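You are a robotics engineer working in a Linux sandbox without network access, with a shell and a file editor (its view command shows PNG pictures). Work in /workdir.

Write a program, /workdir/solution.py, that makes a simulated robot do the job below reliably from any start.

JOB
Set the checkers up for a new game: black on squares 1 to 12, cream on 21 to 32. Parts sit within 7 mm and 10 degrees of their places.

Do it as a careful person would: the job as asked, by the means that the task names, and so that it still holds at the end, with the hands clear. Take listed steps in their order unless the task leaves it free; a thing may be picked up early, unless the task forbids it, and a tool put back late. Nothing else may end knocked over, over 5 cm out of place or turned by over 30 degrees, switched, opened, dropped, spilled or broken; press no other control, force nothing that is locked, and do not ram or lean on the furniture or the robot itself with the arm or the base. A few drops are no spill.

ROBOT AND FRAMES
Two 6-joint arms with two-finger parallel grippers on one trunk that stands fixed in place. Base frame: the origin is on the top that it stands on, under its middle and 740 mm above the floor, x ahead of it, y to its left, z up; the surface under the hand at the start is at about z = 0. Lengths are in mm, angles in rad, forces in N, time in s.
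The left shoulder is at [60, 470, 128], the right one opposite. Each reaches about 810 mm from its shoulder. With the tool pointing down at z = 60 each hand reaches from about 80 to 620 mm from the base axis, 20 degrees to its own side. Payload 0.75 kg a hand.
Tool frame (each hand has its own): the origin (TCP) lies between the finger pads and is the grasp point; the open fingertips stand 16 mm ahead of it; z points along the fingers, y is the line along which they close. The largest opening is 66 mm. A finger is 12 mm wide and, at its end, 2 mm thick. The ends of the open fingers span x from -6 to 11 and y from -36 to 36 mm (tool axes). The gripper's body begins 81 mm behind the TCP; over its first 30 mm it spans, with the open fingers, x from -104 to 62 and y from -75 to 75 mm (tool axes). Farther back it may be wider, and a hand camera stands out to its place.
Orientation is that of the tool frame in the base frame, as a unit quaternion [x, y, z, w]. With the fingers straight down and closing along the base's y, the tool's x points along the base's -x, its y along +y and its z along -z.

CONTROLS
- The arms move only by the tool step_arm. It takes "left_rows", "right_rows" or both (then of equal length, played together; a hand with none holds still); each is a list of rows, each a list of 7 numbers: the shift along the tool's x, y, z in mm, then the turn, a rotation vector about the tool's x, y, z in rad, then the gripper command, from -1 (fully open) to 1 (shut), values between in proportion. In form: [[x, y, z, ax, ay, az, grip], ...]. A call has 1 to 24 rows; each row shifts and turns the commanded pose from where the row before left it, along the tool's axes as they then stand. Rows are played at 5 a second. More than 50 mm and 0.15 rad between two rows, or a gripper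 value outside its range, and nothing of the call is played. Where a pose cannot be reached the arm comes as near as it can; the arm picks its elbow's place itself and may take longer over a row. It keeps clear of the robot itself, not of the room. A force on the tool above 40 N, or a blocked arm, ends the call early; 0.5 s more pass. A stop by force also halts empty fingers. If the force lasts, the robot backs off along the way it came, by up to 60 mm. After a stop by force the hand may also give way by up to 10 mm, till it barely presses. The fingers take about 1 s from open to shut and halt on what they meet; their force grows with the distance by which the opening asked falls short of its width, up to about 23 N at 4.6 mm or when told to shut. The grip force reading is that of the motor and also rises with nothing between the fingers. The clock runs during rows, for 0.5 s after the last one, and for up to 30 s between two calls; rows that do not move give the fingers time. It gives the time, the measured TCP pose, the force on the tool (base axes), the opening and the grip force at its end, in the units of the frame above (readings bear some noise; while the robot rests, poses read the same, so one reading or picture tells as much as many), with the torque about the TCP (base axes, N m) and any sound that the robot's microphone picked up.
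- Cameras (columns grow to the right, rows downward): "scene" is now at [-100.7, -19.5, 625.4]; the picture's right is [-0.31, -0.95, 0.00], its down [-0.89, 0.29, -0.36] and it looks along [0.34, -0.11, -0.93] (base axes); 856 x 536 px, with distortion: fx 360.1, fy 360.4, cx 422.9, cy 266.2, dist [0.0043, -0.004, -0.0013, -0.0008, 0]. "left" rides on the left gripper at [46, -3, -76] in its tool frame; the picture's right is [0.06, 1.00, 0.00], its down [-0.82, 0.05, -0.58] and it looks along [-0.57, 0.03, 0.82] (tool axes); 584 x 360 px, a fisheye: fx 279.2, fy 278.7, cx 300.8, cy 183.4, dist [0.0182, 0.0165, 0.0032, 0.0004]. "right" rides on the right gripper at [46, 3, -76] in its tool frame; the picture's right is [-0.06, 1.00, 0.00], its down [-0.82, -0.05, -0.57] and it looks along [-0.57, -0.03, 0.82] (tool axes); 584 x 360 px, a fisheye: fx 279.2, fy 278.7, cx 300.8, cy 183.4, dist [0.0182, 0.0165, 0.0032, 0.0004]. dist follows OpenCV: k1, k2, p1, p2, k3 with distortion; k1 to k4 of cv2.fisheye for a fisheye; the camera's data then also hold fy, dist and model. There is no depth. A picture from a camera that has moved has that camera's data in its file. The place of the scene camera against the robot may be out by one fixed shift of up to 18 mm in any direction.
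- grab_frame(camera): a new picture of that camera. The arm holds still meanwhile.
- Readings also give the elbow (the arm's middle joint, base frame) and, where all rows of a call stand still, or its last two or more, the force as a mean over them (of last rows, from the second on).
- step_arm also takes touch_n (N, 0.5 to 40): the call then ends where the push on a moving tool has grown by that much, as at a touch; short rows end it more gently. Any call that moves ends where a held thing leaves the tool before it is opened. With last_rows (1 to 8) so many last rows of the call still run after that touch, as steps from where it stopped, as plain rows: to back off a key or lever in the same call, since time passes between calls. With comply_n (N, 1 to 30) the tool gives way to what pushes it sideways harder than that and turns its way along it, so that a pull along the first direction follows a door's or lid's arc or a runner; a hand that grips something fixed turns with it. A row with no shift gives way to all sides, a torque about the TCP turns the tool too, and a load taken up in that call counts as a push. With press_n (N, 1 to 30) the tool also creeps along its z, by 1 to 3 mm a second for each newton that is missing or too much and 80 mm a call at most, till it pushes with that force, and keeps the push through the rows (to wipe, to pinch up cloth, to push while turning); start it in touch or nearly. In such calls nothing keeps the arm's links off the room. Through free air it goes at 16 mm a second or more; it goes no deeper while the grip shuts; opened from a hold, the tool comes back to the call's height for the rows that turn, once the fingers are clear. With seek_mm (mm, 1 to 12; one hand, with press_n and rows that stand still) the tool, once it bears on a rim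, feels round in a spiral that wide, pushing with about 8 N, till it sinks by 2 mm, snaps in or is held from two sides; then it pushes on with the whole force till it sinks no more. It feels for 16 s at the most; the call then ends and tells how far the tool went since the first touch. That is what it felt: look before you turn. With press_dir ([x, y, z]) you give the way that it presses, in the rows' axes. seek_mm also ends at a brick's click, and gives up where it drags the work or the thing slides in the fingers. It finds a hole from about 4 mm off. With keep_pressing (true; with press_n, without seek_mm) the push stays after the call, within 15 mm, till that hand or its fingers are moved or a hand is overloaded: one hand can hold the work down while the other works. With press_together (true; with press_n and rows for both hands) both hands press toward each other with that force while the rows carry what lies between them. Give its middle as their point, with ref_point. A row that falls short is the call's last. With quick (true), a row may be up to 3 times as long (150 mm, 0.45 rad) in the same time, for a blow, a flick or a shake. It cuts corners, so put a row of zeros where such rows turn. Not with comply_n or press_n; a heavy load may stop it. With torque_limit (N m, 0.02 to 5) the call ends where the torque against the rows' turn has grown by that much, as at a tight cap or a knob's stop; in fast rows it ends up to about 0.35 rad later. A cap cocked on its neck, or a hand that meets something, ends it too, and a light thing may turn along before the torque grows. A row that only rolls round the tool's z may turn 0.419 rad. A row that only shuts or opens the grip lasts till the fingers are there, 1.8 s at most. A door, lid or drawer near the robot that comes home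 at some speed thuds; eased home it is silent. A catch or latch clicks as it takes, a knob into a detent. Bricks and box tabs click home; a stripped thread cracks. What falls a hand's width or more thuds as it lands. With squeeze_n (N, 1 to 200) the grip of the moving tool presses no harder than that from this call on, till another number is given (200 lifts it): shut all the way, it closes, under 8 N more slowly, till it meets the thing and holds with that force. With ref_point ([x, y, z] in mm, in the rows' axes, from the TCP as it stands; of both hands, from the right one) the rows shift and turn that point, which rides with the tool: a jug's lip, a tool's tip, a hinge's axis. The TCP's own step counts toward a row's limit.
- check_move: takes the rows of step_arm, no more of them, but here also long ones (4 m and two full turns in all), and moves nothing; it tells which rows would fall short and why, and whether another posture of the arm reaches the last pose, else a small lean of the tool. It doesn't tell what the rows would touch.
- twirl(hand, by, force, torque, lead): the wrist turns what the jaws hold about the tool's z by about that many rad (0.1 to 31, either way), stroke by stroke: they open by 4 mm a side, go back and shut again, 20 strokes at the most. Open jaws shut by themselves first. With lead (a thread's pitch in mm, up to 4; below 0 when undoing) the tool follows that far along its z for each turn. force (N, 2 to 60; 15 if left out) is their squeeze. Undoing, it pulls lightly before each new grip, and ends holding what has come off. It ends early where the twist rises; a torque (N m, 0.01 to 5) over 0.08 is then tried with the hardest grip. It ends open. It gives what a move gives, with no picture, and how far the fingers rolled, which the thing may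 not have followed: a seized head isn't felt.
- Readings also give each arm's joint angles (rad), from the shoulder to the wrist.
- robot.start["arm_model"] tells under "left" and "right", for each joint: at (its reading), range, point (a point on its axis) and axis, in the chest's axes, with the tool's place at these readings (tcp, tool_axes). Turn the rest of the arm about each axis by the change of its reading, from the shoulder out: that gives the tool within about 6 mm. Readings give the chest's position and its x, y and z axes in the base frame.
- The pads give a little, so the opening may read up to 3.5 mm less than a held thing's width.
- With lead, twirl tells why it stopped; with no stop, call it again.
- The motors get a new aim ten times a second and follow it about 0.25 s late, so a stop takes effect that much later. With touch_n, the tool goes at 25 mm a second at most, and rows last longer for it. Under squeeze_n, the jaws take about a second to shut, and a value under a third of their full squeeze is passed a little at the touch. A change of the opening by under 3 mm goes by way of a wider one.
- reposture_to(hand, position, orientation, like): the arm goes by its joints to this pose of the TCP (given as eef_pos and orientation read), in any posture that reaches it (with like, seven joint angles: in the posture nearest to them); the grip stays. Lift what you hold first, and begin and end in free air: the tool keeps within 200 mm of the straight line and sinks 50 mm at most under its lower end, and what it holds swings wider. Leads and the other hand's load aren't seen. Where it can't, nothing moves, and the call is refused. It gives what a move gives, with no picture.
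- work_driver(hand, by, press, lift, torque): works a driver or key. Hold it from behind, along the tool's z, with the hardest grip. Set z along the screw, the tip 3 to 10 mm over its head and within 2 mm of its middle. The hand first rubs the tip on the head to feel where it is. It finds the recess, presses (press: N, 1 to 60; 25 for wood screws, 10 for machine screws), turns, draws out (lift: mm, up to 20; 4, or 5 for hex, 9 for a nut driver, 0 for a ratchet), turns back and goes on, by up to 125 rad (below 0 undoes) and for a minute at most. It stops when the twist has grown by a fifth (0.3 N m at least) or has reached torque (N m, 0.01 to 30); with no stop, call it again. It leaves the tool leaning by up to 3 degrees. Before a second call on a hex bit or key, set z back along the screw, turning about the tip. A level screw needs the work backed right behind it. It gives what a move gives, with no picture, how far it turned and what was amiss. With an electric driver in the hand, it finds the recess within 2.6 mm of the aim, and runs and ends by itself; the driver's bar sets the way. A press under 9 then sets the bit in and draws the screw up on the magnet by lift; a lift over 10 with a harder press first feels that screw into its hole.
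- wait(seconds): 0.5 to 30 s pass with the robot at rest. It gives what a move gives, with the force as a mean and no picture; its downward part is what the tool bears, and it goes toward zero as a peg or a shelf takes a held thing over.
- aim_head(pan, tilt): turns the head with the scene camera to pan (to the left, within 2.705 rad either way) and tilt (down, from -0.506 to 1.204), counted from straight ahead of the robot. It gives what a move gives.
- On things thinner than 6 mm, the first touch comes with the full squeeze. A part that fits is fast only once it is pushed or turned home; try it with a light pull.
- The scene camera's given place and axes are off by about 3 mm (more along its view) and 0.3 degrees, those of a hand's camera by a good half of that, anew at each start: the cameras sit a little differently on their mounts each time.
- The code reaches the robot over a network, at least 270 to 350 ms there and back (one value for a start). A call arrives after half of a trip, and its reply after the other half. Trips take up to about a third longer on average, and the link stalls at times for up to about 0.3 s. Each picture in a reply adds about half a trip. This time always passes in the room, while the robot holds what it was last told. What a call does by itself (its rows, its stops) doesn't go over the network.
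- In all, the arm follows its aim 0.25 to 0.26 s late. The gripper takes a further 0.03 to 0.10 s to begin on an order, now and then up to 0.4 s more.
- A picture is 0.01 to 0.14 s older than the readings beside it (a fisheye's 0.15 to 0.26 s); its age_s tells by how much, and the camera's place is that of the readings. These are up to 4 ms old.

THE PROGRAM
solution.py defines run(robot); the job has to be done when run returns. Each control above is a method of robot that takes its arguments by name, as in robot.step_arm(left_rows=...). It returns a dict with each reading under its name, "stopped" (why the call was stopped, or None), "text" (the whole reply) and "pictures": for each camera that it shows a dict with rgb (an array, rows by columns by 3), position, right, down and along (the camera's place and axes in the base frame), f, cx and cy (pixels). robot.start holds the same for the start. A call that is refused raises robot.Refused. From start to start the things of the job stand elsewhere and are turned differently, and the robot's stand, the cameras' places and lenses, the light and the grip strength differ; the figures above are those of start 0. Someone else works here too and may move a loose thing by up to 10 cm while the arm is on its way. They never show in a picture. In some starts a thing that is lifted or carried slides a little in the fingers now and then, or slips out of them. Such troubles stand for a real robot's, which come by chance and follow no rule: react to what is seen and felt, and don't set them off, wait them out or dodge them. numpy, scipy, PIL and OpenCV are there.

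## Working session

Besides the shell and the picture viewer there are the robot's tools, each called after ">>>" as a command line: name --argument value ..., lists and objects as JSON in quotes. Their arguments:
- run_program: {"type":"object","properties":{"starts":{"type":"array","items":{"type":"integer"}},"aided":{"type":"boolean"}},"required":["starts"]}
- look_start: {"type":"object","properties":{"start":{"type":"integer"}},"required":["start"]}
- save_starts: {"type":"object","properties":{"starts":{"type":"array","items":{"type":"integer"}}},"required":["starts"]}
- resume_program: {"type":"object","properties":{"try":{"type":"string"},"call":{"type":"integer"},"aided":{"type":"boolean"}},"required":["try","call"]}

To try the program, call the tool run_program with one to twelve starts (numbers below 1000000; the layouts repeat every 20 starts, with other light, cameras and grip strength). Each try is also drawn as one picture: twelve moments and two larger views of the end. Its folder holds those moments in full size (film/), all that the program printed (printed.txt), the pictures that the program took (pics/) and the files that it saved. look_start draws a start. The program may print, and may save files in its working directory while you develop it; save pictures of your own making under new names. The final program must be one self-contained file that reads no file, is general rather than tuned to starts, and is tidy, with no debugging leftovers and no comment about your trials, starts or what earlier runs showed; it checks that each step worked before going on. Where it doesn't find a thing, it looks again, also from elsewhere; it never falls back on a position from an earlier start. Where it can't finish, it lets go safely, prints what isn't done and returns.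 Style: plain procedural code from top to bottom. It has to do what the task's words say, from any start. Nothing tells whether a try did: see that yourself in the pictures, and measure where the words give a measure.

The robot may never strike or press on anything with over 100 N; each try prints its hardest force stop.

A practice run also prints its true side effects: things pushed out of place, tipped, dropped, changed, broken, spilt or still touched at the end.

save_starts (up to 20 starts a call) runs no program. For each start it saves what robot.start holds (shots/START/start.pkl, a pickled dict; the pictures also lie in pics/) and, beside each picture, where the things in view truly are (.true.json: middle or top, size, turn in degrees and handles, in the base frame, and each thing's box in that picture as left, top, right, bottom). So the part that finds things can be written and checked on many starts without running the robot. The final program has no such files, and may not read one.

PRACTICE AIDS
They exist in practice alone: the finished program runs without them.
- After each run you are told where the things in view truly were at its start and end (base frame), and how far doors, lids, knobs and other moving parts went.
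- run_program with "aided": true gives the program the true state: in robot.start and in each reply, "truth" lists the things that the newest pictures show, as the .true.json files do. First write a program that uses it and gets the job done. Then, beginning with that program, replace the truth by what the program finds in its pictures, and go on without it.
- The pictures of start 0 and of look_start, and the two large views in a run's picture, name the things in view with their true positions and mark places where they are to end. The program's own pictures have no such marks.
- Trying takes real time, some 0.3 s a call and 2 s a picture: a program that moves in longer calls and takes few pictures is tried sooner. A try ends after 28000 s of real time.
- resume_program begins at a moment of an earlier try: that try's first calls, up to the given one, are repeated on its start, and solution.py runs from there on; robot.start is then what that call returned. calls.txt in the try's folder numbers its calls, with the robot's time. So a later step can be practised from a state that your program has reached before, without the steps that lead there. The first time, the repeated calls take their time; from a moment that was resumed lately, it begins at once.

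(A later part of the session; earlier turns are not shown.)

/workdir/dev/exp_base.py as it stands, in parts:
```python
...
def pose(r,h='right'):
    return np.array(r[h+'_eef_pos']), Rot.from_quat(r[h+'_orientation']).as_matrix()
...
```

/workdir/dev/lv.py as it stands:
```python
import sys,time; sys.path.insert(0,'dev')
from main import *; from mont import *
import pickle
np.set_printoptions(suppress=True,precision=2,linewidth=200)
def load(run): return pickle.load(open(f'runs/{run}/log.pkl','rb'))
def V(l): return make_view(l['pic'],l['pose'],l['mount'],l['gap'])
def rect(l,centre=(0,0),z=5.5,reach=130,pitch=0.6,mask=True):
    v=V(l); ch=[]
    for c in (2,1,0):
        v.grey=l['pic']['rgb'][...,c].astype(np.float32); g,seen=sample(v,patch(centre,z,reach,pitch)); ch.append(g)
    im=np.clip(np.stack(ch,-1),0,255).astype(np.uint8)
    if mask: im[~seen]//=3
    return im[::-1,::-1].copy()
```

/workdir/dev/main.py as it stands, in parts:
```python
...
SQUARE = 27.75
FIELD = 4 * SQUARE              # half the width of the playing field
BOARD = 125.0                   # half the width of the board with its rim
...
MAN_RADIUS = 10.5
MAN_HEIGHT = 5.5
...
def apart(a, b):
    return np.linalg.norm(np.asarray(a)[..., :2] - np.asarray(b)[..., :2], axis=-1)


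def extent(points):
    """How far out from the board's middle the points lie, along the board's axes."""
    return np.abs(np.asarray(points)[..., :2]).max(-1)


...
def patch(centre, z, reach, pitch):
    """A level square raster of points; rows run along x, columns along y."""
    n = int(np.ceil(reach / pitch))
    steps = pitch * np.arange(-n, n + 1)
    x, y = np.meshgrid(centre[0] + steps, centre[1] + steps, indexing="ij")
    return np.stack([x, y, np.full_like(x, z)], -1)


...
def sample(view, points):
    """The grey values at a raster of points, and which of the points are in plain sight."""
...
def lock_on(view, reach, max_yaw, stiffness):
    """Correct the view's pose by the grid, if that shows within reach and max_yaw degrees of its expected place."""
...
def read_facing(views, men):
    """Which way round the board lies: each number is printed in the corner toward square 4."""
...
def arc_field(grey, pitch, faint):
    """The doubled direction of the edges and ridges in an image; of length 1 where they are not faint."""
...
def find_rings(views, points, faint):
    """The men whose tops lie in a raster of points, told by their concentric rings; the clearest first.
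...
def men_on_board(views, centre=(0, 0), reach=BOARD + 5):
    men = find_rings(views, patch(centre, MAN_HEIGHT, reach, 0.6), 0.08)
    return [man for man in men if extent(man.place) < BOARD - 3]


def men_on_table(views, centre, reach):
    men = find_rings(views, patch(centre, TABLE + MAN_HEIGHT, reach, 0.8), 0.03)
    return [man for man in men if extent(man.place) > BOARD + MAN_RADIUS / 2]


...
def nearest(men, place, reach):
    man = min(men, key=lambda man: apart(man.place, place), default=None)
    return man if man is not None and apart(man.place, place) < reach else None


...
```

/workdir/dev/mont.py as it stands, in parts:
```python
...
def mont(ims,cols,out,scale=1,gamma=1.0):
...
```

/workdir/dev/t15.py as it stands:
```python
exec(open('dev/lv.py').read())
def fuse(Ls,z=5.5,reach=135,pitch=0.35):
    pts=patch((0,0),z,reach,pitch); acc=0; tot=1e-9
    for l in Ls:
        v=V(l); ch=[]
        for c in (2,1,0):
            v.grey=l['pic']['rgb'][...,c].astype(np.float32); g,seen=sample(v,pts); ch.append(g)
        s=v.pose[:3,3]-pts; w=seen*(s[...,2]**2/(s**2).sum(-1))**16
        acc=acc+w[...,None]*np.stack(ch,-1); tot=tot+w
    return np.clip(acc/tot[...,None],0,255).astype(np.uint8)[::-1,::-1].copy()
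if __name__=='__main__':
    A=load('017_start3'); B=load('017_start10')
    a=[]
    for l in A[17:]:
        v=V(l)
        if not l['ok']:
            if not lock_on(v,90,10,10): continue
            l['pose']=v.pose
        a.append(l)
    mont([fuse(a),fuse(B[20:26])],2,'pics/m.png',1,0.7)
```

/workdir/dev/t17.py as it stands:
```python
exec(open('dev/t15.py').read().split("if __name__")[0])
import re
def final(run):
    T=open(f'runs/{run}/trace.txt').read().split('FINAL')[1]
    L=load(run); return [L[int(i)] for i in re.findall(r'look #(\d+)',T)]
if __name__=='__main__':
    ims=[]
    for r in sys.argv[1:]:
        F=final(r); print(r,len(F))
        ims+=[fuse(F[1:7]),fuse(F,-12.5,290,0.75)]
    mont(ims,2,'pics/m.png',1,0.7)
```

```bash
cd /workdir && grep -n "left the tool\|!! stopped" runs/015_start22/trace.txt | head; n=$(grep -n "!! stopped" runs/015_start22/trace.txt | head -1 | cut -d: -f1); sed -n "$((n-28)),$((n+6))p" runs/015_start22/trace.txt | cut -c1-190
```

```text
234:142   !! stopped: stopped in row 9 (right hand): the held thing left the tool; the commanded pose is now the measured one
571:348   !! stopped: stopped in row 6 (right hand): the force on the tool changed by as much as was asked; the commanded pose now lies on the row's line, as far along as the tool got
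127   > sight_man  b(15.3,99.8,0|0.51,0.30)
128     look #22  n 177 at [17.  91.6 33.4] tip 32.9 dshift [ 0.1 -5.8  2.7] twist [-2.   3.1  2.1]
128      men_round view [15.3 99.8  0. ] = [b(15.8,99.9,0|0.74,0.18) b(65.6,100.8,0|0.23,0.20)]
128      as_expected [b(15.8,99.9,0|0.74,0.18) b(65.6,100.8,0|0.23,0.20)] [15.8 99.9  0. ] = True
128   < sight_man  = True
128   > descend  [15.8 99.9  0. ] 8.50 -1.57
129     drive [ -1.2   8.3 -17.1] -> at [16.2 98.7 16.7] tip 16.4 lag [ 2.  -3.6 -0.9] tilt [ 0.5 -0.8] gap 37.8 
130     drive [-0.5  1.2 -5.5] -> at [ 16.  101.3  12.5] tip 12.2 lag [ 2.3 -2.2  0.5] tilt [ 0.6 -0.5] gap 37.8 
131     drive [-0.3 -1.4 -2.6] -> at [ 16.4 101.5  10.8] tip 10.6 lag [ 3.  -0.6  1.4] tilt [ 0.7 -0.3] gap 37.8 
132     drive [-0.7 -1.6 -1.5] -> at [ 15.7 100.6   8.4] tip 8.2 lag [2.9 0.1 0.5] tilt [ 0.7 -0.3] gap 37.8 
132   < descend  = True
132   > sight_man  b(15.8,99.9,0|0.51,0.30)
133     look #23  n 155 at [ 15.9 100.9   7.7] tip 7.4 dshift [-0.1  0.  -0.5] twist [-2.1  3.   2.2]
133      men_round view [15.8 99.9  0. ] = [b(15.6,99.8,0|0.74,0.16)]
133      as_expected [b(15.6,99.8,0|0.74,0.16)] [15.6 99.8  0. ] = True
133   < sight_man  = True
133   > descend  [15.6 99.8  0. ] 2.80 -1.57
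134     drive [-0.3 -1.1 -3.2] -> at [14.9 99.4  4.6] tip 4.3 lag [ 2.6 -0.   0.4] tilt [ 0.8 -0.4] gap 37.8 
135     drive [ 0.   0.  -1.5] -> at [15.  99.5  4.2] tip 3.9 lag [2.7 0.1 1.5] tilt [ 0.8 -0.4] gap 37.8 
136     drive [ 0.   0.  -1.1] -> at [14.9 99.9  3.1] tip 2.8 lag [2.6 0.5 1.5] tilt [ 0.8 -0.4] gap 37.8 
136   < descend  = True
137   drive [0.4 0.6 3. ] -> at [ 14.8 100.1   2.8] tip 2.5 lag [ 2.1  0.1 -1.8] tilt [ 0.8 -0.2] gap 37.8 
138   drive [0. 0. 0.] -> at [ 14.5 100.1   2.2] tip 2.1 lag [ 1.8  0.1 -2.4] tilt [ 0.7 -0.1] gap 19.6 
139   drive [ 2.1  3.5 20.1] -> at [ 14.8 101.4  12.7] tip 12.4 lag [ -0.   -2.1 -12. ] tilt [1.1 0.8] gap 19.6 
140   drive [0.  0.  7.3] -> at [14.2 99.7 17.3] tip 17.0 lag [ -0.6  -3.8 -14.7] tilt [1.  0.7] gap 19.6 
140 < pick_up  = True
140 > put_down  [41.6 69.4  0. ]
141    choose_yaw  [41.6 69.4  0. ] = 0.00
142   !! stopped: stopped in row 9 (right hand): the held thing left the tool; the commanded pose is now the measured one
142   drive [ 46.7 -34.2   0. ] -> at [42.4 79.8 28.8] tip 28.7 lag [0. 0. 0.] tilt [-2.4 -2.7] gap 0.0 STOPPED
142 < put_down  = False
142 > survey  False
143   drive [0.  0.  3.2] -> at [40.7 79.2 29. ] tip 28.9 lag [-1.8 -0.6 -3. ] tilt [-2.6 -3. ] gap 0.0 
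144   drive [0. 0. 0.] -> at [40.2 79.9 29.4] tip 27.0 lag [-2.3  0.1 -2.6] tilt [-2.6 -3. ] gap 66.0 
146   drive [-142.6  -79.7  168. ] -> at [-100.1    3.7  196. ] tip 195.9 lag [-0.1  3.9 -4. ] tilt [0.2 0.2] gap 66.0 
```

```bash
cd /workdir && cat > dev/t18.py <<'E'
exec(open('dev/t17.py').read().split("if __name__=='__main__':\n    ims")[0])
def datasets():
    D={}
    L=load('015_start22'); D['22']=L[25:31]
    A=load('017_start3'); a=[]
    for l in A[17:]:
        v=V(l)
        if not l['ok']:
            if not lock_on(v,90,10,10): continue
            l['pose']=v.pose
        a.append(l)
    D['3']=a
    D['10']=load('017_start10')[20:26]
    D['8']=final('018_start8')[1:7]
    return D
if __name__=='__main__':
    D=datasets(); pickle.dump(D,open('dev/odd.pkl','wb'))
    for k in D: print(k,len(D[k]),[l['pose'][:3,3].round().tolist() for l in D[k]])
    mont([fuse(D[k],2.5) for k in D],2,'pics/m.png',1,0.7)
E
python dev/t18.py; cat dev/mont.py
```

```text
22 6 [[-120.0, 62.0, 180.0], [-50.0, 62.0, 176.0], [17.0, 59.0, 179.0], [21.0, -47.0, 173.0], [-45.0, -54.0, 174.0], [-117.0, -53.0, 177.0]]
3 13 [[-191.0, -17.0, 288.0], [-134.0, -93.0, 136.0], [-77.0, -94.0, 133.0], [-29.0, -93.0, 134.0], [-133.0, -43.0, 133.0], [-76.0, -46.0, 134.0], [-26.0, -45.0, 133.0], [-134.0, 8.0, 132.0], [-76.0, 6.0, 134.0], [-26.0, 7.0, 135.0], [-134.0, 58.0, 129.0], [-75.0, 57.0, 134.0], [-25.0, 56.0, 134.0]]
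10 6 [[-123.0, 55.0, 148.0], [-48.0, 59.0, 146.0], [20.0, 60.0, 147.0], [25.0, -51.0, 142.0], [-46.0, -55.0, 144.0], [-117.0, -53.0, 147.0]]
8 6 [[-113.0, 55.0, 178.0], [-47.0, 51.0, 174.0], [23.0, 51.0, 175.0], [21.0, -52.0, 173.0], [-43.0, -52.0, 174.0], [-115.0, -51.0, 175.0]]
import sys, cv2, numpy as np
def mont(ims,cols,out,scale=1,gamma=1.0):
    ims=[cv2.resize(i,None,fx=scale,fy=scale,interpolation=cv2.INTER_CUBIC) if scale!=1 else i for i in ims]
    h=max(i.shape[0] for i in ims); w=max(i.shape[1] for i in ims)
    rows=(len(ims)+cols-1)//cols
    M=np.zeros((rows*h,cols*w,3),np.uint8)
    for k,i in enumerate(ims):
        if i.ndim==2: i=cv2.cvtColor(i,cv2.COLOR_GRAY2BGR)
        if gamma!=1: i=(255*(i/255.)**gamma).astype(np.uint8)
        M[k//cols*h:k//cols*h+i.shape[0],k%cols*w:k%cols*w+i.shape[1]]=i
    cv2.imwrite(out,M)
```

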